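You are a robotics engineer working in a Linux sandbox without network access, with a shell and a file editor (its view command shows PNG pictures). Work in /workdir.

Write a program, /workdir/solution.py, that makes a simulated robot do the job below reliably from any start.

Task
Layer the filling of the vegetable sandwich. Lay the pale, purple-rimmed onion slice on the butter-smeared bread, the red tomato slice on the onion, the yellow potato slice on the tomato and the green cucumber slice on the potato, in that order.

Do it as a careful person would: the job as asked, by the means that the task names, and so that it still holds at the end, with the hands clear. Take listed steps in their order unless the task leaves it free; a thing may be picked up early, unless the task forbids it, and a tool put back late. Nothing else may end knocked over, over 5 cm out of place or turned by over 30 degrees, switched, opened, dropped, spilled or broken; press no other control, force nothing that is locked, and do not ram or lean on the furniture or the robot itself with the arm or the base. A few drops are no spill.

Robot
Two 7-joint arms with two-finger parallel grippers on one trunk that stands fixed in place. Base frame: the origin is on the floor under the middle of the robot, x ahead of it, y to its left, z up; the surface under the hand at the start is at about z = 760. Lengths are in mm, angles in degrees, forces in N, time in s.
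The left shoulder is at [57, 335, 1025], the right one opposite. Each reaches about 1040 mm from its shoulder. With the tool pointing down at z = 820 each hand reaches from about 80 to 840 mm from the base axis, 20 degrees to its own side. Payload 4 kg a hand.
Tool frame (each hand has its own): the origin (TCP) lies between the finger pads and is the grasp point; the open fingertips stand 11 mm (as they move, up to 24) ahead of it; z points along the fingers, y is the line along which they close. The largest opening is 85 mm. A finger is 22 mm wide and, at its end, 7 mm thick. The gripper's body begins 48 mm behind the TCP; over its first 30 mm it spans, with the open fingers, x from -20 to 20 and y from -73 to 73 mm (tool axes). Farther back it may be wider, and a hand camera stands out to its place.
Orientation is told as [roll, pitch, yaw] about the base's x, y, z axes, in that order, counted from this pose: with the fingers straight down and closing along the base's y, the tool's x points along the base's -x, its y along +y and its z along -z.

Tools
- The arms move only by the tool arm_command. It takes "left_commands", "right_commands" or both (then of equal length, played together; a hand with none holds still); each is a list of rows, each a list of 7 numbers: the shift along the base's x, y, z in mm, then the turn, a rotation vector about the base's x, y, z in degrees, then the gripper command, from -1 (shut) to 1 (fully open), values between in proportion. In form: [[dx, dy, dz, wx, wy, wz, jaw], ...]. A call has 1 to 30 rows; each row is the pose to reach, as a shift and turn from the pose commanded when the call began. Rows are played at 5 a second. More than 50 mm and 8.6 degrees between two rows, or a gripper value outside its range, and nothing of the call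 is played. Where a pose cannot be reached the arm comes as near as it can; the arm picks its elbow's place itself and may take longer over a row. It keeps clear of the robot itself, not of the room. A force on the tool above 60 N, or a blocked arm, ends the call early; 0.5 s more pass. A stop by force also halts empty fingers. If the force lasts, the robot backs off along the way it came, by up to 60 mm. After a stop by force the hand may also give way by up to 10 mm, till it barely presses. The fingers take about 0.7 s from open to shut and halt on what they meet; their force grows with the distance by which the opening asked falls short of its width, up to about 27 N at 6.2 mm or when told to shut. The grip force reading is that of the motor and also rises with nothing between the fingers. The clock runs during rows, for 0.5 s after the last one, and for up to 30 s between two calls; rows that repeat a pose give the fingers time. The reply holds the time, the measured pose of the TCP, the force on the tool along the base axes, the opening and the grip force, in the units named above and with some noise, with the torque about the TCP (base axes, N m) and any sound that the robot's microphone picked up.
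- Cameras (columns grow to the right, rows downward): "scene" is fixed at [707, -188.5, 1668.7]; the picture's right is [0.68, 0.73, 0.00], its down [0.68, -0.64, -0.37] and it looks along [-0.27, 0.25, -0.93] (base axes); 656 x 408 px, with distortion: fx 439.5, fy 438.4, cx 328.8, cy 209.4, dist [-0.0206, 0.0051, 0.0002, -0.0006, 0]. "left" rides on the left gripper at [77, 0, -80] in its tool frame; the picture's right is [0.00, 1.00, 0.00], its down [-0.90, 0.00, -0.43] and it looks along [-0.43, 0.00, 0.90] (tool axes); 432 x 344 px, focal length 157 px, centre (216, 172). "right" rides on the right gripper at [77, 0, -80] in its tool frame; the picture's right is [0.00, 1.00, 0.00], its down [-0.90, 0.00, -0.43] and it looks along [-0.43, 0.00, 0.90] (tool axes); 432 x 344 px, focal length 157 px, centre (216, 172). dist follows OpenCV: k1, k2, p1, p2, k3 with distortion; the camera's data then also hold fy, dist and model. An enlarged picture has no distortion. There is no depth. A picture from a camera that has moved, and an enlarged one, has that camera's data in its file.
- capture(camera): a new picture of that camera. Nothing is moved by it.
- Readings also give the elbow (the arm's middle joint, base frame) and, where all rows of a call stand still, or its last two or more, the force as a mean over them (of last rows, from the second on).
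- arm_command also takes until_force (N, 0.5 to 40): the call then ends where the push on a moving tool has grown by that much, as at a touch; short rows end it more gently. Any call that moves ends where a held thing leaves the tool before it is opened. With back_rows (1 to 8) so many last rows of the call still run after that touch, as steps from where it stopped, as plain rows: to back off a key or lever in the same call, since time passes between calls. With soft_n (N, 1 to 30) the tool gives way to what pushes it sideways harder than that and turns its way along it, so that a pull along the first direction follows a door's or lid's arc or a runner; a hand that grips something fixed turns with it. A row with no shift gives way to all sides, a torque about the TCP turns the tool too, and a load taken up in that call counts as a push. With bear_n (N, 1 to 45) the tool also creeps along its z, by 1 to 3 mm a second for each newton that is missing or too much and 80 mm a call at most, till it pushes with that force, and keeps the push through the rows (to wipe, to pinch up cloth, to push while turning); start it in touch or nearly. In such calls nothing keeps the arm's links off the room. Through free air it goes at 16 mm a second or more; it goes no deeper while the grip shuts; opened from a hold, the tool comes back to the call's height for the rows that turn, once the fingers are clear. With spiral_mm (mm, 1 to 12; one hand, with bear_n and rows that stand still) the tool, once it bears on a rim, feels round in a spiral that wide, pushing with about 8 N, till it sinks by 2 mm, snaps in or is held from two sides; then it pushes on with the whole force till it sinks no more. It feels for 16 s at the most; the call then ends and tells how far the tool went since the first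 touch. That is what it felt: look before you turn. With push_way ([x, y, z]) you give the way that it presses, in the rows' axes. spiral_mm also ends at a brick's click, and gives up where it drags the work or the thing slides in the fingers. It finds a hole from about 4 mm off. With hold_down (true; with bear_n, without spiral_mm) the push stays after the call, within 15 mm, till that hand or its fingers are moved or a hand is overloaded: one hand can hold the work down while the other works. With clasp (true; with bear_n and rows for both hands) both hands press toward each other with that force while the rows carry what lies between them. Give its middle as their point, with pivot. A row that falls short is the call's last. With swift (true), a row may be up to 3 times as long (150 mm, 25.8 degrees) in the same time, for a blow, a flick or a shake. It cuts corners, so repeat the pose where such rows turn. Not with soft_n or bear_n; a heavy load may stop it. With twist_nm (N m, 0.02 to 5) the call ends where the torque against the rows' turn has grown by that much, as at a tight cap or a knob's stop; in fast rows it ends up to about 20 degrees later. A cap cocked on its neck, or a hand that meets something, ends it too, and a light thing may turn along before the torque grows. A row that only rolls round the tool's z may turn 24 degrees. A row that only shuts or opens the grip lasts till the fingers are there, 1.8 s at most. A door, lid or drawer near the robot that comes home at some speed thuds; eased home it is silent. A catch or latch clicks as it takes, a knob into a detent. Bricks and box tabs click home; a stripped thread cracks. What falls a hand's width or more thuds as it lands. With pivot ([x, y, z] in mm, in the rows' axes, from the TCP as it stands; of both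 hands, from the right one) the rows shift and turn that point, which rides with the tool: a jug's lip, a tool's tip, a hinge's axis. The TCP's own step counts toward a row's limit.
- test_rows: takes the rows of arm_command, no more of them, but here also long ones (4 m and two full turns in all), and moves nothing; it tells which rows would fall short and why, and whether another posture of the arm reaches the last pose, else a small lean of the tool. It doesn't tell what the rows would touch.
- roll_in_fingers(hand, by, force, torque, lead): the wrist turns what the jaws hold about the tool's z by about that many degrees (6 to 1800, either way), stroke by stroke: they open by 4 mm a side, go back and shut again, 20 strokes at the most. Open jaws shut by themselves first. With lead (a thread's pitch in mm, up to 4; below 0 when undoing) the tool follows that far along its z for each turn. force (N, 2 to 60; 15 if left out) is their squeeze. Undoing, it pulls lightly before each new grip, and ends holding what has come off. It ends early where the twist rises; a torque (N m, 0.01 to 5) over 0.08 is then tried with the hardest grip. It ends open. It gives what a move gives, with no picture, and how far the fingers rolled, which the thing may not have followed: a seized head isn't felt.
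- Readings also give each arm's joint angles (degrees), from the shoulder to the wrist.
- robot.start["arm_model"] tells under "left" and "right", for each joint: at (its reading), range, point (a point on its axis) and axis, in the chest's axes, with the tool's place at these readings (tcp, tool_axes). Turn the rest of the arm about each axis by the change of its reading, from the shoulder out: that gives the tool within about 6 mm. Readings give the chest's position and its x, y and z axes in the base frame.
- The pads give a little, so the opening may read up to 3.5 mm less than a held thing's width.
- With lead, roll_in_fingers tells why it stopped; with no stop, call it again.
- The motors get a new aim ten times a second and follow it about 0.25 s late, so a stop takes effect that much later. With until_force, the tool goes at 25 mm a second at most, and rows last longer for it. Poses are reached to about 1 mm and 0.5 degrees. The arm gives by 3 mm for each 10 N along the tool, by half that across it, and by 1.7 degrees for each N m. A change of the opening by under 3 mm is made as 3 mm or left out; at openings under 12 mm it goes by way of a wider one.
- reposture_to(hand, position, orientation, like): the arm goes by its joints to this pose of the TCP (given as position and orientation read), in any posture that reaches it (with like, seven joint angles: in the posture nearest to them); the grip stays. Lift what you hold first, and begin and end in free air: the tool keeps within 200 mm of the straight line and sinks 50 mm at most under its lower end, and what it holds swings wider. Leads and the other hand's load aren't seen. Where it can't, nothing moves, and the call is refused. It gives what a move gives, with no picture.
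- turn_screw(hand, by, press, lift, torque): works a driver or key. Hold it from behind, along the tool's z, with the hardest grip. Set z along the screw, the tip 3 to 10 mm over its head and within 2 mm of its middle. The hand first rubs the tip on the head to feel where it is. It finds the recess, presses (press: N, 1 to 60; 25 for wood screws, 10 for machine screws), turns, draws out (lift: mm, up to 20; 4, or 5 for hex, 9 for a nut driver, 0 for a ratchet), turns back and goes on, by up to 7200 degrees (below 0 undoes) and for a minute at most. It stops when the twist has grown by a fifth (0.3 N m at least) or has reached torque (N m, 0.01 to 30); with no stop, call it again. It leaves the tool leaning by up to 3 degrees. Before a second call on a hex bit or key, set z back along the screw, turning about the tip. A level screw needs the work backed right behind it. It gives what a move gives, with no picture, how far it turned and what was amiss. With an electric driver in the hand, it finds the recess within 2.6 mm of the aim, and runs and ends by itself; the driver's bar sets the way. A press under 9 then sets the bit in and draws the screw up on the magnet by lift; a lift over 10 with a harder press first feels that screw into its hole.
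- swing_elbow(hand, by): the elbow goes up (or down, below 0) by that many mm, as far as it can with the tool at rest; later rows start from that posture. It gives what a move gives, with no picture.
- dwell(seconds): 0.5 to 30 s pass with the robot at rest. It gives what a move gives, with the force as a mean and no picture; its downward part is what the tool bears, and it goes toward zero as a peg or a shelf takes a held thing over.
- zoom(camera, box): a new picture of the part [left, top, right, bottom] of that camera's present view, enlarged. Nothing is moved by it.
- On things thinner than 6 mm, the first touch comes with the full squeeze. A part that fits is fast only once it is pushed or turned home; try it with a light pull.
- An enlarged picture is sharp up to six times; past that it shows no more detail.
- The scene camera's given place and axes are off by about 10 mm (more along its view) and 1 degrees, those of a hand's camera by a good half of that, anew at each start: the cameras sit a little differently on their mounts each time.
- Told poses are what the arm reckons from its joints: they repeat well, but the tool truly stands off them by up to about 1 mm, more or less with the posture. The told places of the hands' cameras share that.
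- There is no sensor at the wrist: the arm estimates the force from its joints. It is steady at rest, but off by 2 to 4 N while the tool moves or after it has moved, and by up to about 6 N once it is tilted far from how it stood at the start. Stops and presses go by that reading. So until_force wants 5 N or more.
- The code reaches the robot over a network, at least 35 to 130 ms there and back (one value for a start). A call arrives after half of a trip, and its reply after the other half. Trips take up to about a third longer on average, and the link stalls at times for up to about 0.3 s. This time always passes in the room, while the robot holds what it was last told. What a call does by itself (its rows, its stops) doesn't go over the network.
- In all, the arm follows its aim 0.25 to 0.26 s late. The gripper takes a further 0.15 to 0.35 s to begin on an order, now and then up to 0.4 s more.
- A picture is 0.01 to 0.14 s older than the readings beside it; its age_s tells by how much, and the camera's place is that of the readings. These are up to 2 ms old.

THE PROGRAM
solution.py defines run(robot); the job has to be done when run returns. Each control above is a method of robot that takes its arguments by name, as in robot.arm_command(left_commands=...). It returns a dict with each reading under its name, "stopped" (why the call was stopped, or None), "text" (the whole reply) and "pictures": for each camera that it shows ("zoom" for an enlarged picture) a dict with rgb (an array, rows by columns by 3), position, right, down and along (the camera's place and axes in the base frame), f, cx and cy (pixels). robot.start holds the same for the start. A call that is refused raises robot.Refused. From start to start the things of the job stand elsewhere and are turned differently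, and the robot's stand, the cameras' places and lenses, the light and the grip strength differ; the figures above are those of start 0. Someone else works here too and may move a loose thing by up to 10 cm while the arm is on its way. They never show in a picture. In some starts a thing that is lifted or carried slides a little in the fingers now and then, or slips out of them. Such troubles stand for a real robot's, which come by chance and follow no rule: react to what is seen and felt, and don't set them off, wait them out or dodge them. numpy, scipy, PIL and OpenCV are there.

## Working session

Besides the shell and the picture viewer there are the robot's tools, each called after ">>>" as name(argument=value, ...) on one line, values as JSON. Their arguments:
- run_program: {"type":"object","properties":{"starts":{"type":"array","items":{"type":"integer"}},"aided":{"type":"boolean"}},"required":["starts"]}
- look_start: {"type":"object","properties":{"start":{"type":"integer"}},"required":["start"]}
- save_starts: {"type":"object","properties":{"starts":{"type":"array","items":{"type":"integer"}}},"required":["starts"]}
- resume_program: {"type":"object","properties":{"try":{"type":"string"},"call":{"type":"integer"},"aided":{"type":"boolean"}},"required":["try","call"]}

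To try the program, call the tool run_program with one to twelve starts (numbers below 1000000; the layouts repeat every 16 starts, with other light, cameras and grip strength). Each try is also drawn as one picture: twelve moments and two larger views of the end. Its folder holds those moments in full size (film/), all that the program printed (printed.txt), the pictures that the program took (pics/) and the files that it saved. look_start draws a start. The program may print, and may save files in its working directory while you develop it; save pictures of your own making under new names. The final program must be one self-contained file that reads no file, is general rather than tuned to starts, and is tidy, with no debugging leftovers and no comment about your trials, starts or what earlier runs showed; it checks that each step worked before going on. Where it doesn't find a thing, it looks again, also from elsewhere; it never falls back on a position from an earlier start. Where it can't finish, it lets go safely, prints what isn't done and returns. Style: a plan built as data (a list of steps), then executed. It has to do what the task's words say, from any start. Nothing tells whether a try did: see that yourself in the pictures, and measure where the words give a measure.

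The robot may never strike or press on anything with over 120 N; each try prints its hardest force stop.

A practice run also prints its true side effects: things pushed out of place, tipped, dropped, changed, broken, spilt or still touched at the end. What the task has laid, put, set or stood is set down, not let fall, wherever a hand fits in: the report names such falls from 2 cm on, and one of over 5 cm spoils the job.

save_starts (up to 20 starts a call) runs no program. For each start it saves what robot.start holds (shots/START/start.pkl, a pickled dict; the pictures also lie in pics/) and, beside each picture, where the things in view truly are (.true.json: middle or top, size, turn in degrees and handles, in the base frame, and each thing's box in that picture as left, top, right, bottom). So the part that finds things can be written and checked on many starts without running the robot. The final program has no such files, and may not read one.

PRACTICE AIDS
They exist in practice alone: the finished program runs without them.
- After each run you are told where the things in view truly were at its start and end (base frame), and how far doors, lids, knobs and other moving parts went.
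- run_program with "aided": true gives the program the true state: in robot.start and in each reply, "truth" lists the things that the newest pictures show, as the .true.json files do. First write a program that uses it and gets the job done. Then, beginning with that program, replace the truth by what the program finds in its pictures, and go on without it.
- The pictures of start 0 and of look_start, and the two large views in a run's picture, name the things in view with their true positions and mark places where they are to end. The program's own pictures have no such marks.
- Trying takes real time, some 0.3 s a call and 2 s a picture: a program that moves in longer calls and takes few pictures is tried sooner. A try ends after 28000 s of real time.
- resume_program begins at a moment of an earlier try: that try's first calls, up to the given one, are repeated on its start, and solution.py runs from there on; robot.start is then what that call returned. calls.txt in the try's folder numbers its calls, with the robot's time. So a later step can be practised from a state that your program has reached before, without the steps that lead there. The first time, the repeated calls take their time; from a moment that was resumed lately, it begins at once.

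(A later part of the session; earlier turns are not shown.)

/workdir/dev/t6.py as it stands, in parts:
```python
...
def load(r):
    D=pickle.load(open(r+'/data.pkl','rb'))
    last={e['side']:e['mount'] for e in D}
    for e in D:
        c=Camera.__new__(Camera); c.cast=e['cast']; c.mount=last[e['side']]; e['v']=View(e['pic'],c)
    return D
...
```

>>> run_program(starts=[371,378,380,369], aided=true)

```text
start 371: the program ran to its end; ended at 546 s after 319 calls; force stops 0; side effects: tomato slice on the floor; tomato slice was dropped, not set down; picture: runs/023_start371/film.png
truly, at the start (base frame, mm): onion slice middle [608.0, -349.0, 764.0], turned -57.0 degrees; butter-smeared bread slice middle [512.0, -33.0, 786.0]; tomato slice middle [722.0, 277.0, 764.0], turned 95.0 degrees; boiled potato slice middle [459.0, 101.0, 764.0], turned -31.0 degrees; cucumber slice middle [817.0, -3.0, 763.0], turned 96.0 degrees; steel butter spoon middle [503.0, -231.0, 766.0], turned 77.0 degrees; steel plate of salad slices middle [540.0, 405.0, 769.0], turned -90.0 degrees; bread slice middle [498.0, -38.0, 773.0]; speckled side plate middle [496.0, -41.0, 769.0], turned -90.0 degrees; tomato ketchup bottle flip lid middle [875.0, -350.0, 960.0], turned to -0.0 degrees (shut 0.0, open 150.0); lunch box lid middle [730.0, -523.0, 827.0], turned to -0.0 degrees (shut 0.0, open 105.0)
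truly, at the end (base frame, mm): onion slice middle [509.0, -31.0, 796.0], turned -22.0 degrees; butter-smeared bread slice middle [512.0, -33.0, 786.0]; boiled potato slice middle [459.0, 101.0, 764.0], turned -31.0 degrees; cucumber slice middle [817.0, -3.0, 763.0], turned 96.0 degrees; steel plate of salad slices middle [540.0, 405.0, 769.0], turned -90.0 degrees; lunch box lid middle [730.0, -523.0, 827.0], turned to -0.0 degrees (shut 0.0, open 105.0); steel plate of onion and potato middle [540.0, 660.0, 769.0], turned -90.0 degrees; lunch box middle [730.0, -520.0, 782.0], turned -2.0 degrees; sandwich press lid middle [607.0, -795.0, 853.0], turned to -0.0 degrees (shut 0.0, open 100.0); tomato ketchup bottle flip lid middle [875.0, -350.0, 960.0], turned to -0.0 degrees (shut 0.0, open 150.0); sandwich press switch middle [721.0, -685.0, 788.0], turned to -7.0 degrees (shut -7.0, open 7.0); steel butter spoon middle [503.0, -231.0, 766.0], turned 77.0 degrees; bread slice middle [812.0, 468.0, 786.0]; bread slice middle [809.0, 470.0, 773.0]; plate of spare bread middle [810.0, 470.0, 769.0], turned -50.0 degrees; sandwich press middle [584.0, -795.0, 794.0], turned 90.0 degrees
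truly, parts that move: tomato ketchup bottle flip lid turns from 0 (shut) to 150 (open) degrees: -0 at the start, -0 to -0 on the way, -0 at the end; lunch box lid turns from 0 (shut) to 105 (open) degrees: -0 at the start, -0 to -0 on the way, -0 at the end; sandwich press lid turns from 0 (shut) to 100 (open) degrees: -0 at the start, -0 to -0 on the way, -0 at the end; sandwich press switch turns from -7 (shut) to 7 (open) degrees: -7 at the start, -7 to -7 on the way, -7 at the end; dial turns from 0 (shut) to 355 (open) degrees: 0 at the start, 0 to 0 on the way, 0 at the end
lay tomato: the onion has moved
check onion: the views of the onion do not agree
check onion: the onion is not where it was expected
pick tomato: the tomato is not where it was expected
pick tomato: the views of the tomato do not agree
pick tomato: the tomato is not where it was expected
pick tomato: the views of the tomato do not agree
pick tomato: the tomato is not where it was expected
pick tomato: the tomato is not where it was expected
pick tomato: the views of the tomato do not agree
pick tomato: the tomato is not where it was expected
pick tomato: the tomato is not where it was expected
pick tomato: the tomato is not where it was expected
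pick tomato: the views of the tomato do not agree
pick tomato: the tomato is not where it was expected
Not done: the tomato is not laid, the potato is not laid, the cucumber is not laid

start 378: the program ran to its end; ended at 547 s after 385 calls; force stops 0; side effects: none; picture: runs/023_start378/film.png
truly, at the start (base frame, mm): onion slice middle [671.0, -221.0, 764.0], turned 104.0 degrees; butter-smeared bread slice middle [462.0, -83.0, 786.0]; tomato slice middle [372.0, 65.0, 764.0], turned 80.0 degrees; boiled potato slice middle [463.0, 128.0, 764.0], turned 36.0 degrees; cucumber slice middle [595.0, 17.0, 763.0], turned 108.0 degrees; steel plate of salad slices middle [490.0, 355.0, 769.0], turned -90.0 degrees; steel butter spoon middle [453.0, -281.0, 766.0], turned 77.0 degrees; bread slice middle [448.0, -88.0, 773.0]; speckled side plate middle [446.0, -91.0, 769.0], turned -90.0 degrees; block of soft butter middle [785.0, 211.0, 777.0]; steel butter dish middle [785.0, 210.0, 767.0], turned -90.0 degrees; tomato ketchup bottle flip lid middle [825.0, -400.0, 960.0], turned to -0.0 degrees (shut 0.0, open 150.0); bread slice middle [762.0, 418.0, 786.0]; bread slice middle [759.0, 420.0, 773.0]; plate of spare bread middle [760.0, 420.0, 769.0], turned -50.0 degrees; steel bowl of green chutney middle [828.0, 50.0, 782.0], turned -90.0 degrees
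truly, at the end (base frame, mm): onion slice middle [460.0, -82.0, 795.0], turned 180.0 degrees; butter-smeared bread slice middle [462.0, -83.0, 786.0]; tomato slice middle [458.0, -83.0, 803.0], turned 141.0 degrees; boiled potato slice middle [458.0, -84.0, 811.0], turned -21.0 degrees; cucumber slice middle [459.0, -84.0, 819.0], turned 102.0 degrees; lunch box lid middle [680.0, -573.0, 827.0], turned to -0.0 degrees (shut 0.0, open 105.0); steel plate of salad slices middle [490.0, 355.0, 769.0], turned -90.0 degrees; steel plate of onion and potato middle [490.0, 610.0, 769.0], turned -90.0 degrees; lunch box middle [680.0, -570.0, 782.0], turned -2.0 degrees; steel butter spoon middle [453.0, -281.0, 766.0], turned 77.0 degrees; tomato ketchup bottle middle [825.0, -400.0, 858.0], turned -98.0 degrees; dial middle [840.0, -530.0, 808.0], turned to 0.0 degrees (shut 0.0, open 355.0); sandwich press lid middle [557.0, -845.0, 853.0], turned to -0.0 degrees (shut 0.0, open 100.0); kitchen timer middle [840.0, -530.0, 777.0], turned -90.0 degrees; tiny steel salt bowl middle [802.0, -305.0, 774.0], turned -90.0 degrees; sandwich press middle [534.0, -845.0, 794.0], turned 90.0 degrees
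truly, parts that move: tomato ketchup bottle flip lid turns from 0 (shut) to 150 (open) degrees: -0 at the start, -0 to -0 on the way, -0 at the end; lunch box lid turns from 0 (shut) to 105 (open) degrees: -0 at the start, -0 to -0 on the way, -0 at the end; dial turns from 0 (shut) to 355 (open) degrees: 0 at the start, 0 to 0 on the way, 0 at the end; sandwich press lid turns from 0 (shut) to 100 (open) degrees: -0 at the start, -0 to -0 on the way, -0 at the end
lay onion: the bread has moved
check bread: the bread is not where it was expected
Done: onion, tomato, potato and cucumber lie on the buttered bread in that order.

start 380: the program ran to its end; ended at 665 s after 449 calls; force stops 0; side effects: none; picture: runs/023_start380/film.png
truly, at the start (base frame, mm): onion slice middle [804.0, 7.0, 764.0], turned -1.0 degrees; butter-smeared bread slice middle [462.0, -33.0, 786.0]; tomato slice middle [382.0, 165.0, 764.0], turned -25.0 degrees; boiled potato slice middle [571.0, 102.0, 764.0], turned -164.0 degrees; cucumber slice middle [461.0, 146.0, 763.0], turned 96.0 degrees; bread slice middle [448.0, -38.0, 773.0]; speckled side plate middle [446.0, -40.0, 769.0], turned -90.0 degrees; steel butter spoon middle [453.0, -231.0, 766.0], turned 77.0 degrees; steel plate of salad slices middle [490.0, 405.0, 769.0], turned -90.0 degrees; block of soft butter middle [785.0, 261.0, 777.0]; steel butter dish middle [785.0, 260.0, 767.0], turned -90.0 degrees; bread slice middle [762.0, 468.0, 786.0]; bread slice middle [759.0, 470.0, 773.0]; plate of spare bread middle [760.0, 470.0, 769.0], turned -50.0 degrees; steel bowl of green chutney middle [828.0, 100.0, 782.0], turned -90.0 degrees
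truly, at the end (base frame, mm): onion slice middle [460.0, -31.0, 796.0], turned -130.0 degrees; butter-smeared bread slice middle [462.0, -33.0, 786.0]; tomato slice middle [461.0, -34.0, 803.0], turned -100.0 degrees; boiled potato slice middle [462.0, -35.0, 812.0], turned -102.0 degrees; cucumber slice middle [463.0, -35.0, 819.0], turned 84.0 degrees; lunch box lid middle [680.0, -523.0, 827.0], turned to -0.0 degrees (shut 0.0, open 105.0); steel plate of salad slices middle [490.0, 405.0, 769.0], turned -90.0 degrees; lunch box middle [680.0, -520.0, 782.0], turned -2.0 degrees; steel plate of onion and potato middle [490.0, 660.0, 769.0], turned -90.0 degrees; tomato ketchup bottle flip lid middle [825.0, -350.0, 960.0], turned to -0.0 degrees (shut 0.0, open 150.0); bread slice middle [762.0, 468.0, 786.0]; sandwich press switch middle [671.0, -685.0, 788.0], turned to -7.0 degrees (shut -7.0, open 7.0); bread slice middle [759.0, 470.0, 773.0]; plate of spare bread middle [760.0, 470.0, 769.0], turned -50.0 degrees; sandwich press lid middle [557.0, -795.0, 853.0], turned to -0.0 degrees (shut 0.0, open 100.0); tomato ketchup bottle middle [825.0, -350.0, 858.0], turned -98.0 degrees
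truly, parts that move: lunch box lid turns from 0 (shut) to 105 (open) degrees: -0 at the start, -0 to -0 on the way, -0 at the end; tomato ketchup bottle flip lid turns from 0 (shut) to 150 (open) degrees: -0 at the start, -0 to -0 on the way, -0 at the end; sandwich press switch turns from -7 (shut) to 7 (open) degrees: -7 at the start, -7 to -7 on the way, -7 at the end; sandwich press lid turns from 0 (shut) to 100 (open) degrees: -0 at the start, -0 to -0 on the way, -0 at the end; dial turns from 0 (shut) to 355 (open) degrees: 0 at the start, 0 to 0 on the way, 0 at the end
lay cucumber: the potato has moved
check potato: the views of the potato do not agree
check potato: the potato is not where it was expected
check potato: the views of the potato do not agree
check potato: the potato is not where it was expected
Done: onion, tomato, potato and cucumber lie on the buttered bread in that order.

start 369: the program ran to its end; ended at 593 s after 399 calls; force stops 0; side effects: none; picture: runs/023_start369/film.png
truly, at the start (base frame, mm): onion slice middle [733.0, -97.0, 764.0], turned -50.0 degrees; butter-smeared bread slice middle [462.0, -83.0, 786.0]; tomato slice middle [671.0, 103.0, 764.0], turned 160.0 degrees; boiled potato slice middle [384.0, 130.0, 764.0], turned 73.0 degrees; cucumber slice middle [473.0, 46.0, 763.0], turned 155.0 degrees; steel plate of salad slices middle [490.0, 355.0, 769.0], turned -90.0 degrees; steel butter spoon middle [453.0, -281.0, 766.0], turned 77.0 degrees; bread slice middle [448.0, -88.0, 773.0]; speckled side plate middle [446.0, -91.0, 769.0], turned -90.0 degrees; block of soft butter middle [785.0, 211.0, 777.0]; steel butter dish middle [785.0, 210.0, 767.0], turned -90.0 degrees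; tomato ketchup bottle flip lid middle [825.0, -400.0, 960.0], turned to -0.0 degrees (shut 0.0, open 150.0); bread slice middle [762.0, 418.0, 786.0]; bread slice middle [759.0, 420.0, 773.0]; steel bowl of green chutney middle [828.0, 50.0, 782.0], turned -90.0 degrees; plate of spare bread middle [760.0, 420.0, 769.0], turned -50.0 degrees
truly, at the end (base frame, mm): onion slice middle [460.0, -83.0, 795.0], turned -24.0 degrees; butter-smeared bread slice middle [462.0, -83.0, 786.0]; tomato slice middle [460.0, -81.0, 803.0], turned 95.0 degrees; boiled potato slice middle [462.0, -83.0, 812.0], turned 5.0 degrees; cucumber slice middle [462.0, -83.0, 819.0], turned 136.0 degrees; lunch box lid middle [680.0, -573.0, 827.0], turned to -0.0 degrees (shut 0.0, open 105.0); steel plate of salad slices middle [490.0, 355.0, 769.0], turned -90.0 degrees; steel plate of onion and potato middle [490.0, 610.0, 769.0], turned -90.0 degrees; lunch box middle [680.0, -570.0, 782.0], turned -2.0 degrees; steel butter spoon middle [453.0, -281.0, 766.0], turned 77.0 degrees; bread slice middle [762.0, 418.0, 786.0]; bread slice middle [759.0, 420.0, 773.0]; tomato ketchup bottle middle [825.0, -400.0, 858.0], turned -98.0 degrees; plate of spare bread middle [760.0, 420.0, 769.0], turned -50.0 degrees; steel chutney spoon middle [762.0, 571.0, 766.0], turned -6.0 degrees; dial middle [840.0, -530.0, 808.0], turned to 0.0 degrees (shut 0.0, open 355.0)
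truly, parts that move: tomato ketchup bottle flip lid turns from 0 (shut) to 150 (open) degrees: -0 at the start, -0 to -0 on the way, -0 at the end; lunch box lid turns from 0 (shut) to 105 (open) degrees: -0 at the start, -0 to -0 on the way, -0 at the end; dial turns from 0 (shut) to 355 (open) degrees: 0 at the start, 0 to 0 on the way, 0 at the end; sandwich press switch turns from -7 (shut) to 7 (open) degrees: -7 at the start, -7 to -7 on the way, -7 at the end
lay potato: the left arm was stopped: the pose is out of its reach
lay potato: the left arm was stopped: the pose is out of its reach
lay potato: the left arm was stopped: the pose is out of its reach
lay potato: the tomato has moved
check tomato: the tomato is not where it was expected
Done: onion, tomato, potato and cucumber lie on the buttered bread in that order.
```

```bash
cd /workdir && sed -n 20,75p runs/023_start371/log.txt | cut -c1-200; ls runs/023_start371; grep -n "" runs/023_start371/calls.txt | sed -n 150,200p | cut -c1-160
```

```text
 142.2    set down at [510.2, -31.7, 792.6] err [-1.8, 1.3, 0.6]
 142.2 == check onion try 0
 144.8  sight right onion [509.5, -30.6, 801.0] err [0.5, 0.4, 2.0] cam z 1017.0 lean 0.0
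 150.2  measure onion ([509.5, -30.7, 799.7], 'err', [0.5, 0.3, 0.7], 'grad', [-0.01, 0.02], [45.0, 48.4])
 150.2 == pick tomato try 0
 161.2  sight left onion [504.8, -33.4, 799.6] err [-4.2, -2.4, 0.6] cam z 1020.0 lean 0.0
 181.0    mount 7 [-1.74, 0.56, -11.82, -0.2, -0.7, -0.08] [510.3, -32.2, 798.6] miss 0.51
 181.0    mount 7 [-1.7, 0.62, -11.79, -0.17, -0.7, -0.06] [510.3, -32.2, 798.7] miss 0.49
 181.0    mount 7 [-1.63, 0.59, -11.84, -0.19, -0.72, -0.1] [510.3, -32.2, 798.6] miss 0.47
 181.0  measure onion ([510.4, -32.2, 798.7], 'err', [1.4, -1.2, -0.3], 'grad', [-0.02, -0.01], [45.2, 48.4])
 188.5  sight left tomato [722.5, 275.6, 768.0] err [0.5, -1.4, 0.0] cam z 1022.0 lean 0.0
 194.3    tri 3 [722.6, 275.0, 768.1] miss 0.62
 194.3  measure tomato ([722.5, 275.1, 767.7], 'err', [0.5, -1.9, -0.3], 'grad', [-0.01, 0.02], [46.8, 50.8])
 194.3  grasp left tomato turn -10 lean 0 tilt 0
 241.1      jaw 47.5 47.6 0.69
 241.1    PINCH True vision 47.5 asked 47.5 read 47.6 gf 0.8
 243.1    hold [0.8, 0.6, 14.9] err [0.3, -1.3, -0.5] gf 0.4 w 47.6 tilt 0
 243.1 ## FAULT tomato ('stack', (-60, -290))
 243.1 == lay tomato try 0
 256.1    carry top 849.6 goal [418.0, -266.4, 840.5]
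 256.1    hold [1.8, 0.7, 14.9] err [-0.7, -1.8, 0.2] gf 0.7 w 47.6 tilt 0
 256.1 !! the onion has moved
 256.1 == check onion try 0
 261.4  sight left onion [315.1, -239.5, 767.0] err [-193.9, -208.5, -32.0] cam z 999.0 lean 0.0
 268.1    tri 3 [319.6, -217.3, 700.1] miss 16.16
 268.1    tri 3 [300.8, -220.0, 710.8] miss 16.44
 268.1    tri 3 [308.5, -223.5, 770.5] miss 24.97
 268.1    tri 3 [309.2, -225.8, 782.0] miss 28.10
 268.1    tri 3 [304.6, -223.0, 771.2] miss 26.08
 268.1    tri 3 [302.9, -232.9, 777.0] miss 32.36
 268.1    tri 3 [336.7, -205.9, 718.3] miss 19.89
 268.1    tri 3 [322.0, -205.5, 729.9] miss 15.68
 268.1    tri 3 [303.2, -201.8, 712.9] miss 17.67
 268.1    tri 3 [301.6, -239.2, 743.2] miss 30.81
 268.1    tri 3 [323.0, -231.9, 787.5] miss 34.54
 268.1    tri 3 [316.8, -223.2, 788.9] miss 34.46
 268.1    tri 3 [319.0, -288.6, 702.6] miss 25.29
 268.1    tri 3 [354.2, -281.2, 697.0] miss 21.77
 268.1    tri 3 [362.9, -237.0, 722.4] miss 13.01
 268.1    tri 3 [369.3, -223.1, 727.2] miss 12.34
 268.1    tri 3 [339.6, -222.6, 741.1] miss 20.86
 268.1    tri 3 [325.5, -228.3, 760.9] miss 31.59
 268.1    tri 3 [308.7, -236.2, 782.6] miss 23.34
 268.1    tri 3 [302.5, -188.1, 729.4] miss 17.36
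 268.1    tri 3 [284.7, -202.2, 722.9] miss 16.34
 268.1    tri 2 [226.7, -227.6, 694.9] miss 11.73
 268.1    tri 2 [330.9, -242.1, 780.1] miss 22.55
 268.1    tri 2 [304.5, -277.2, 746.0] miss 23.69
 268.1    tri 3 [306.0, -224.3, 775.8] miss 30.03
 268.1    tri 3 [368.3, -310.3, 713.9] miss 24.88
 268.1    tri 2 [319.5, -214.4, 773.1] miss 1.40
 268.1    tri 2 [332.4, -235.6, 768.1] miss 19.86
 268.1    tri 2 [225.1, -291.0, 844.7] miss 19.28
 268.1    tri 2 [271.7, -336.7, 839.9] miss 14.37
 268.1    tri 2 [331.7, -246.6, 781.7] miss 0.47
 268.1    tri 3 [306.0, -215.4, 749.0] miss 26.72
calls.txt
data.pkl
film
film.png
log.txt
pics
printed.txt
solution.py
150:150 233.7 s dwell
151:151 234.7 s dwell
152:152 235.8 s dwell
153:153 236.9 s dwell
154:154 237.9 s dwell
155:155 239.0 s dwell
156:156 240.0 s dwell
157:157 241.1 s dwell
158:158 243.1 s arm_command
159:159 243.1 s zoom
160:160 248.2 s arm_command
161:161 252.7 s arm_command
162:162 256.1 s arm_command
163:163 256.1 s zoom
164:164 258.6 s arm_command
165:165 258.6 s capture
166:166 258.7 s zoom
167:167 261.4 s arm_command
168:168 261.4 s zoom
169:169 264.7 s arm_command
170:170 264.7 s zoom
171:171 268.1 s arm_command
172:172 268.1 s zoom
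173:173 274.1 s arm_command
174:174 274.2 s capture
175:175 274.3 s zoom
176:176 277.7 s arm_command
177:177 277.8 s zoom
178:178 282.9 s arm_command
179:179 287.6 s arm_command
180:180 292.1 s arm_command
181:181 295.7 s arm_command
182:182 296.7 s arm_command
183:183 298.2 s arm_command
184:184 299.8 s arm_command
185:185 301.1 s arm_command
186:186 306.8 s arm_command
187:187 308.5 s arm_command
188:188 308.6 s capture
189:189 308.7 s capture
190:190 311.9 s arm_command
191:191 311.9 s capture
192:192 314.7 s arm_command
193:193 317.5 s arm_command
194:194 317.6 s capture
195:195 320.3 s arm_command
196:196 320.4 s capture
197:197 334.4 s arm_command
198:198 335.1 s arm_command
199:199 335.2 s capture
200:200 335.3 s zoom
```

View /workdir/runs/023_start371/film.png

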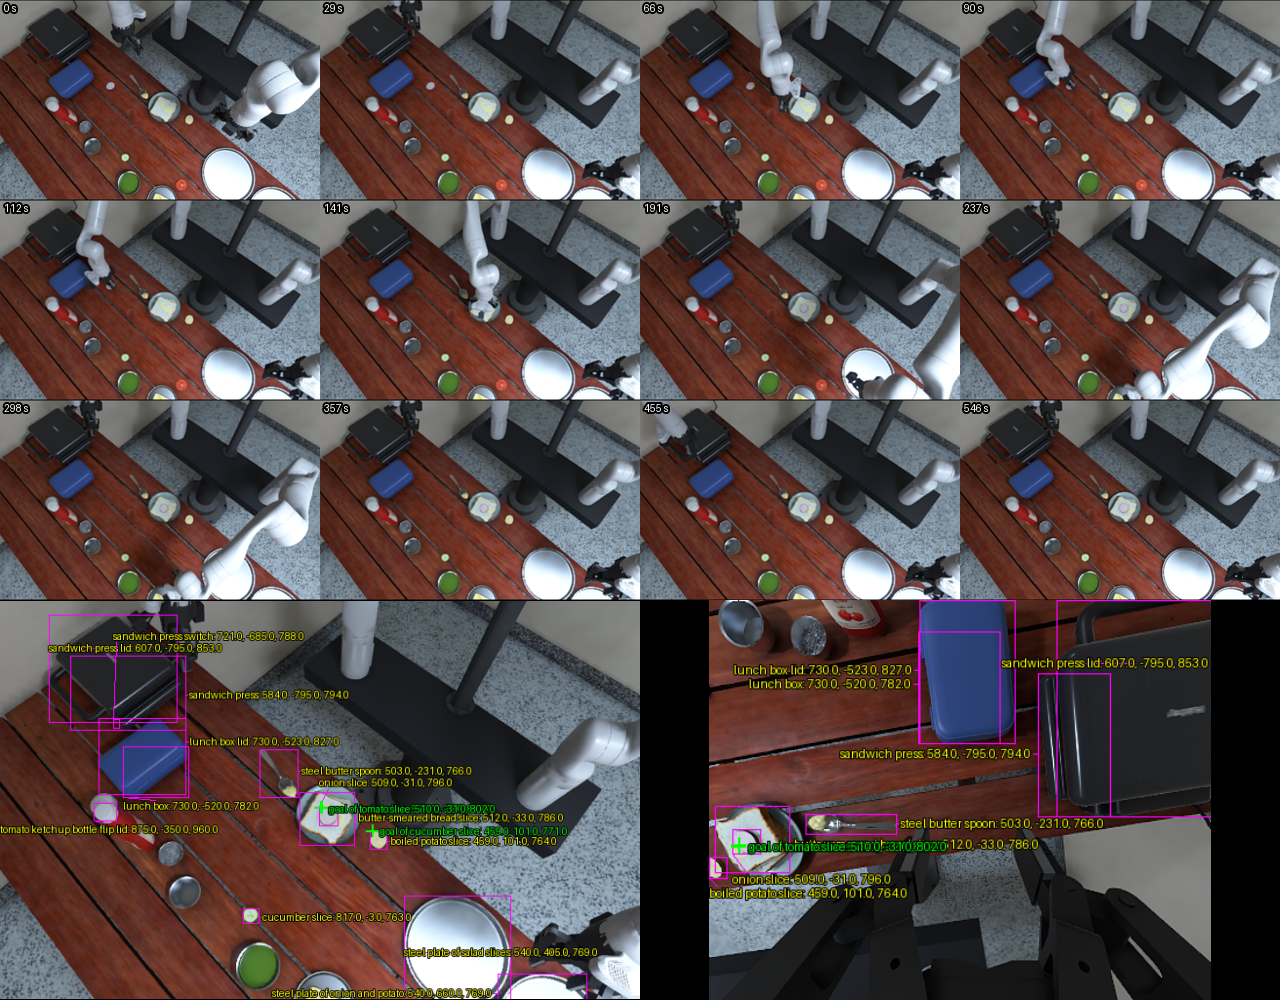

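```bash
cd /workdir && grep -v " tri " runs/023_start371/log.txt | sed -n 34,60p | cut -c1-200; ls runs/023_start371/pics | sed -n 25,50p; cat dev/log.py
```

```text
 241.1    PINCH True vision 47.5 asked 47.5 read 47.6 gf 0.8
 243.1    hold [0.8, 0.6, 14.9] err [0.3, -1.3, -0.5] gf 0.4 w 47.6 tilt 0
 243.1 ## FAULT tomato ('stack', (-60, -290))
 243.1 == lay tomato try 0
 256.1    carry top 849.6 goal [418.0, -266.4, 840.5]
 256.1    hold [1.8, 0.7, 14.9] err [-0.7, -1.8, 0.2] gf 0.7 w 47.6 tilt 0
 256.1 !! the onion has moved
 256.1 == check onion try 0
 261.4  sight left onion [315.1, -239.5, 767.0] err [-193.9, -208.5, -32.0] cam z 999.0 lean 0.0
 268.1 !! the views of the onion do not agree
 268.1 == check onion try 1
 277.7  sight left onion None err None cam z 1052.0 lean 0.0
 277.7  measure onion None
 277.7 !! the onion is not where it was expected
 277.7 == check onion try 2
 295.7    carry top 1010.6 goal [720.8, 276.1, 802.9]
 301.1    set down at [722.4, 275.0, 760.0] err [210.4, 308.0, -32.0]
 301.1 == survey try 2
 320.3  leads {'bread': ([450.0, -322.0], [-61.8, -288.7, 0.6], 0), 'tomato': ([532.0, 152.0], [238.8, 324.8, 716.0], 2), 'potato': ([459.0, 101.0], [0.2, 0.2, 0.0], 2), 'cucumber': ([818.0, -2.0], [0
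 335.1  sight right onion [513.1, -33.3, 767.0] err [4.1, -2.3, -32.0] cam z 1099.0 lean 0.0
 340.8  measure onion ([509.6, -30.8, 799.6], 'err', [0.6, 0.2, 0.6], 'grad', [-0.02, 0.01], [45.1, 48.5])
 340.8 == pick tomato try 0
 353.1  sight left tomato None err None cam z 1114.0 lean 0.0
 353.1  measure tomato None
 353.1 !! the tomato is not where it was expected
 353.1 == pick tomato try 1
 363.3  sight right tomato [788.4, -635.4, 768.0] err [495.4, -462.4, 716.0] cam z 1124.0 lean 19.0
029_zoom.json
029_zoom.png
032_zoom.json
032_zoom.png
034_zoom.json
034_zoom.png
037_zoom.json
037_zoom.png
041_right.json
041_right.png
042_zoom.json
042_zoom.png
044_zoom.json
044_zoom.png
047_zoom.json
047_zoom.png
051_zoom.json
051_zoom.png
097_zoom.json
097_zoom.png
101_zoom.json
101_zoom.png
108_right.json
108_right.png
109_zoom.json
109_zoom.png


# ======================= development logging (not part of the final program)
import pickle, traceback, functools, time as _time
_LOG=open('log.txt','w'); _TRUTH={}; _DATA=[]; _T=[0.]
_N={'onion':'onion slice','tomato':'tomato slice','potato':'boiled potato slice','cucumber':'cucumber slice','bread':'butter-smeared bread slice'}
def _p(*a): print('%6.1f'%_T[0],*a,file=_LOG); _LOG.flush()
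def _r(x,n=1): return None if x is None else np.round(np.asarray(x,float),n).tolist()
def _top(n):
    t=_TRUTH.get(_N[n])
    return t and np.array([*t['centre'][:2],t['top_z'] if 'top_z' in t else t['foot_top_z'][1]])
def _err(n,p):
    t=_top(n); return None if t is None or p is None else _r(p-t)
class _Proxy:
    def __init__(s,r): s._r=r; s.start=r.start; s.Refused=r.Refused; s._see(r.start)
    def _see(s,rep):
        _T[0]=rep.get('time_s',_T[0])
        for t in rep.get('truth',[]): _TRUTH[t['name']]=t
    def __getattr__(s,n):
        f=getattr(s._r,n)
        def g(**k):
            rep=f(**k); s._see(rep)
            if rep.get('stopped'): _p('   STOP',n,rep['stopped'][:90])
            if 'sound' in rep.get('text','').lower() : _p('   SOUND',[l for l in rep['text'].splitlines() if 'sound' in l.lower()])
            return rep
        return g
def _wrap(cls,name,after):
    f=getattr(cls,name) if isinstance(cls,type) else cls[name]
    @functools.wraps(f)
    def g(*a,**k):
        r=f(*a,**k); after(r,*a,**k); return r
    if isinstance(cls,type): setattr(cls,name,g)
    else: cls[name]=g
_G=globals()
for _s in ('survey','check','pick','lay','withdraw'):
    def _mk(s,f=None):
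        f=getattr(Job,s)
        def g(self,*a):
            _p('==',s,*a,'try',self.tries)
            try: return f(self,*a)
            except Trouble as e: _p('!!',e); raise
        setattr(Job,s,g)
    _mk(_s)
_wrap(Job,'survey',lambda r,s:_p(' leads',{n:(_r(p[:2],0),_err(n,p),len(s.leads.get(n,[]))) for n,p in s.places.items()}))
_wrap(Job,'sight',lambda r,s,a,n,near:_p(' sight',a.side,n,_r(r[0]),'err',_err(n,r[0]),'cam z',r[1] and _r(r[1].origin[2],0),'lean',a.pose.lean))
_wrap(Job,'measure',lambda r,s,a,n:_p(' measure',n,r and (_r(r.centre),'err',_err(n,r.centre),'grad',_r(r.gradient,2),r.rim is not None and _r([f(width_along(r.rim,d) for d in RAYS) for f in (min,max)]))))
_wrap(_G,'triangulate',lambda r,v,p:_p('   tri',len(v),_r(r[0]),'miss %.2f'%r[1]) if len(v)<3 or r[1]>.6 else None)
_wrap(_G,'fit_mount',lambda r,c,v,p:_p('   mount',len(v),_r(c.mount,2),_r(r[0]),'miss %.2f'%r[1]))
_wrap(Job,'choose_grasp',lambda r,s,a,n,p:_p(' grasp',a.side,n,'turn %.0f lean %.0f tilt %.0f'%(r[0].heading-a.radial(p.centre),r[0].lean,r[1])))
_wrap(Job,'confirm_hold',lambda r,s,v:_p('   hold',_r(s.hold.offset),'err',_err(s.hold.name,s.held_centre()),'gf',s.hold.arm.reading('finger_force'),'w',s.hold.arm.reading('grip_width'),'tilt',_TRUTH.get(_N[s.hold.name],{}).get('tilt')))
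_wrap(Job,'set_down',lambda r,s,f,h:_p('   set down at',_r(f),'err',_err(s.stack[-1],f) if s.stack else ''))
_wrap(Arm,'grip_force',lambda r,a:_p('     jaw %.1f'%a.opening,a.reading('grip_width'),'%.2f'%r) if r>.17 else None)
_wrap(Arm,'pinch',lambda r,a,w,f:_p('   PINCH',r,'vision %.1f asked %.1f'%(w,a.opening),'read',a.reading('grip_width'),'gf',a.reading('finger_force')))
def _fol(r,a,poses,**k):
    q=a.reading('joint angles')
    if r==OUT_OF_REACH or min(q[1],q[5])<6 or max(abs(q[0]),abs(q[2]),abs(q[4]))>130 or abs(q[6])>168: _p('   JOINTS',r,a.side,_r(poses[-1].position),_r(poses[-1][1:]),'by %.1f'%np.linalg.norm(a.measured()[0]-poses[-1].position),_r(q,0))
    _T.append(max(p.position[2] for p in poses))
_wrap(Arm,'follow',_fol)
_wrap(Job,'carry',lambda r,s,g:_p('   carry top',_r(_T[-1]),'goal',_r(g.position)))
def _keep(r,a,*x): _DATA.append(dict(t=_T[0],side=a.side,pic=r.picture,mount=a.camera.mount.copy(),cast=a.camera.cast,args=x,truth={k:_TRUTH.get(v) for k,v in _N.items()}))
_wrap(Arm,'zoom',_keep); _wrap(Arm,'capture',_keep)
_run=run
def _v(r,s,v,n,c,h):
    if v.camera is s.scene_camera and n=='onion': _DATA.append(dict(t=_T[0],side='scene',pic=v.picture,mount=v.camera.mount,cast=v.camera.cast,args=('scene',),truth={k:_TRUTH.get(x) for k,x in _N.items()}))
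_wrap(Job,'leads_in',_v)
_wrap(Job,'untangle',lambda r,s,a:_p('   UNTANGLE',a.side,a.reading('joint angles')))
def run(robot):
    _DATA.extend(dict(t=0,side=h,pic=robot.start['pictures'][h],mount=np.zeros(6),cast=Camera(robot.start['pictures'][h]).cast,args=('start',),truth={}) for h in ('left','right'))
    try: _run(_Proxy(robot))
    except Exception: _p(traceback.format_exc()); raise
    finally: pickle.dump(_DATA,open('data.pkl','wb'))
```

```bash
cd /workdir && python3 - <<'E'
import cv2,numpy as np,glob,os
fs=[f for f in sorted(glob.glob('runs/023_start371/pics/*.png')) if 158<=int(os.path.basename(f)[:3])<=178]
ims=[]
for f in fs:
    im=cv2.resize(cv2.imread(f),(320,255)); cv2.putText(im,os.path.basename(f),(4,16),0,.55,(0,255,255),2); ims.append(im)
while len(ims)%4: ims.append(ims[0]*0)
cv2.imwrite('/tmp/m.png',np.vstack([np.hstack(ims[i:i+4]) for i in range(0,len(ims),4)]))
E
```

```text
Traceback (most recent call last):
  File "<stdin>", line 7, in <module>
ValueError: need at least one array to concatenate
```

View /tmp/m.png

```text
The path /tmp/m.png does not exist. Please provide a valid path.
```

```bash
cd /workdir && ls runs/023_start371/pics | grep png | tr '\n' ' '; python3 - <<'E'
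import cv2,numpy as np,pickle
D=pickle.load(open('runs/023_start371/data.pkl','rb'))
ims=[]
for d in D:
    if 242<d['t']<280:
        im=cv2.resize(np.ascontiguousarray(d['pic']['rgb'][...,::-1]),(320,255)); cv2.putText(im,'%.1f'%d['t'],(4,16),0,.55,(0,255,255),2); ims.append(im)
        t=d['truth']['tomato']; print(d['t'],t and t['centre'],np.round(d['pic']['position']))
while len(ims)%4: ims.append(ims[0]*0)
cv2.imwrite('/tmp/m.png',np.vstack([np.hstack(ims[i:i+4]) for i in range(0,len(ims),4)]))
E
```

```text
000_left.png 000_right.png 000_scene.png 004_left.png 008_right.png 010_left.png 014_right.png 017_scene.png 021_right.png 022_zoom.png 024_zoom.png 027_zoom.png 029_zoom.png 032_zoom.png 034_zoom.png 037_zoom.png 041_right.png 042_zoom.png 044_zoom.png 047_zoom.png 051_zoom.png 097_zoom.png 101_zoom.png 108_right.png 109_zoom.png 111_zoom.png 114_zoom.png 119_left.png 120_zoom.png 122_zoom.png 124_zoom.png 127_zoom.png 129_zoom.png 131_zoom.png 134_zoom.png 137_left.png 138_zoom.png 141_zoom.png 143_zoom.png 146_zoom.png 188_zoom.png 193_zoom.png 195_left.png 196_zoom.png 198_zoom.png 200_zoom.png 203_zoom.png 205_left.png 206_zoom.png 208_zoom.png 221_left.png 222_right.png 224_left.png 228_right.png 230_scene.png 233_right.png 234_zoom.png 237_zoom.png 239_zoom.png 240_right.png 243_left.png 244_zoom.png 246_zoom.png 250_right.png 251_zoom.png 253_zoom.png 255_zoom.png 257_zoom.png 259_right.png 260_zoom.png 263_zoom.png 265_zoom.png 267_zoom.png 269_right.png 270_zoom.png 272_zoom.png 274_zoom.png 277_right.png 278_zoom.png 280_zoom.png 282_zoom.png 284_zoom.png 285_left.png 287_right.png 289_left.png 293_right.png 295_scene.png 297_right.png 298_zoom.png 300_zoom.png 302_right.png 303_zoom.png 305_zoom.png 308_zoom.png 310_zoom.png 312_right.png 313_zoom.png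 315_zoom.png 317_zoom.png 319_zoom.png 321_right.png 322_zoom.png 325_zoom.png 326_left.png 328_right.png 330_left.png 333_right.png 335_scene.png 337_left.png 338_zoom.png 340_zoom.png 343_right.png 344_zoom.png 346_zoom.png 349_zoom.png 351_zoom.png 353_right.png 354_zoom.png 356_zoom.png 358_zoom.png 360_zoom.png 243.1 [722.0, 276.0, 797.0] [796. 255. 895.]
256.1 [419.0, -267.0, 821.0] [ 458. -333.  920.]
258.6 [412.0, -256.0, 919.0] [ 450. -321. 1020.]
258.6 [412.0, -256.0, 919.0] [ 450. -321. 1019.]
261.4 [285.0, -169.0, 887.0] [ 316. -240.  988.]
264.7 [363.0, -136.0, 1003.0] [ 394. -206. 1104.]
268.1 [207.0, -204.0, 866.0] [ 238. -275.  968.]
274.1 [293.0, -173.0, 24.0] [ 451. -322. 1041.]
274.1 [293.0, -173.0, 24.0] [ 451. -322. 1041.]
277.7 [293.0, -173.0, 24.0] [ 301. -224. 1041.]
```

View /tmp/m.png

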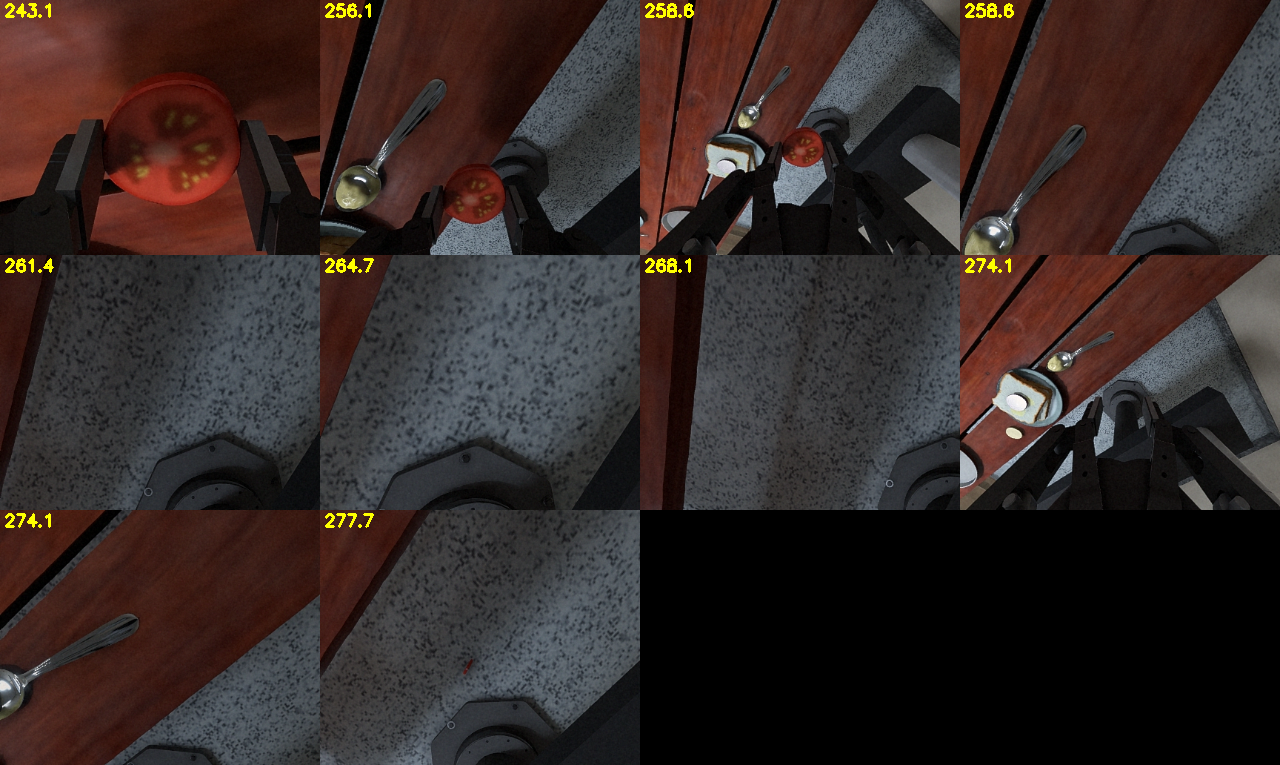

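```bash
cd /workdir && cat > solution.py <<'E'
def run(robot):
    print(robot.start["text"][:1500])
    print(robot.start.get("stopped"))
E
```

```text
(no output)
```

>>> resume_program(try="023_start371", call=173, aided=true)

```text
start 371: the program ran to its end; ended at 274 s after 0 calls; force stops 0; side effects: tomato slice on the floor; tomato slice was dropped, not set down; picture: runs/024_start371/film.png
truly, at the start (base frame, mm): onion slice middle [608.0, -349.0, 764.0], turned -57.0 degrees; butter-smeared bread slice middle [512.0, -33.0, 786.0]; tomato slice middle [722.0, 277.0, 764.0], turned 95.0 degrees; boiled potato slice middle [459.0, 101.0, 764.0], turned -31.0 degrees; cucumber slice middle [817.0, -3.0, 763.0], turned 96.0 degrees; steel butter spoon middle [503.0, -231.0, 766.0], turned 77.0 degrees; steel plate of salad slices middle [540.0, 405.0, 769.0], turned -90.0 degrees; bread slice middle [498.0, -38.0, 773.0]; speckled side plate middle [496.0, -41.0, 769.0], turned -90.0 degrees; tomato ketchup bottle flip lid middle [875.0, -350.0, 960.0], turned to -0.0 degrees (shut 0.0, open 150.0); lunch box lid middle [730.0, -523.0, 827.0], turned to -0.0 degrees (shut 0.0, open 105.0)
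truly, at the end (base frame, mm): onion slice middle [509.0, -31.0, 796.0], turned -22.0 degrees; butter-smeared bread slice middle [512.0, -33.0, 786.0]; tomato slice middle [293.0, -173.0, 24.0], turned 100.0 degrees; boiled potato slice middle [459.0, 101.0, 764.0], turned -31.0 degrees; cucumber slice middle [817.0, -3.0, 763.0], turned 96.0 degrees; steel butter spoon middle [503.0, -231.0, 766.0], turned 77.0 degrees; lunch box lid middle [730.0, -523.0, 827.0], turned to -0.0 degrees (shut 0.0, open 105.0); bread slice middle [498.0, -38.0, 773.0]; speckled side plate middle [496.0, -41.0, 769.0], turned -90.0 degrees; lunch box middle [730.0, -520.0, 782.0], turned -2.0 degrees; sandwich press lid middle [607.0, -795.0, 853.0], turned to -0.0 degrees (shut 0.0, open 100.0); tomato ketchup bottle flip lid middle [875.0, -350.0, 960.0], turned to -0.0 degrees (shut 0.0, open 150.0); sandwich press switch middle [721.0, -685.0, 788.0], turned to -7.0 degrees (shut -7.0, open 7.0); sandwich press middle [584.0, -795.0, 794.0], turned 90.0 degrees; tomato ketchup bottle middle [875.0, -350.0, 858.0], turned -98.0 degrees; dial middle [890.0, -480.0, 808.0], turned to 0.0 degrees (shut 0.0, open 355.0)
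truly, parts that move: tomato ketchup bottle flip lid turns from 0 (shut) to 150 (open) degrees: -0 at the start, -0 to -0 on the way, -0 at the end; lunch box lid turns from 0 (shut) to 105 (open) degrees: -0 at the start, -0 to -0 on the way, -0 at the end; sandwich press lid turns from 0 (shut) to 100 (open) degrees: -0 at the start, -0 to -0 on the way, -0 at the end; sandwich press switch turns from -7 (shut) to 7 (open) degrees: -7 at the start, -7 to -7 on the way, -7 at the end; dial turns from 0 (shut) to 355 (open) degrees: 0 at the start, 0 to 0 on the way, 0 at the end
time_s: 274.1
left_position: [398.9, -279.5, 953.0]
left_orientation: [0.0, 7.1, 141.0]
left_ft_force: [1.4, 0.7, 1.6]
left_ft_torque: [-0.06, 0.27, -0.09]
left_grip_width: 47.1
left_finger_force: 0.1
left_joint angles: [56.6, 57.3, -21.2, 33.7, 21.2, 84.6, -29.3]
left_elbow: [259.0, 38.0, 1254.0]
right_position: [520.0, -479.7, 1050.4]
right_orientation: [0.0, 18.1, 169.9]
right_ft_force: [0.6, 0.1, -0.3]
right_ft_torque: [-0.05, -0.04, 0.07]
right_grip_width: 55.7
right_finger_force: 0.1
right_joint angles: [-54.3, 17.1, -44.9, 93.8, 13.5, 56.2, -3.3]
right_elbow: [123.9, -430.9, 1428.1]
left joints allow a turn about the tool's z of: [210.0, -150.0]
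chest position: [0.1, 0.1, 1024.7]
chest axes: [[1.0, 0.0, 0.0], [0.0, 1.0, 0.0], [0.0, 0.0, 1.0]]
heard: thud
None
```

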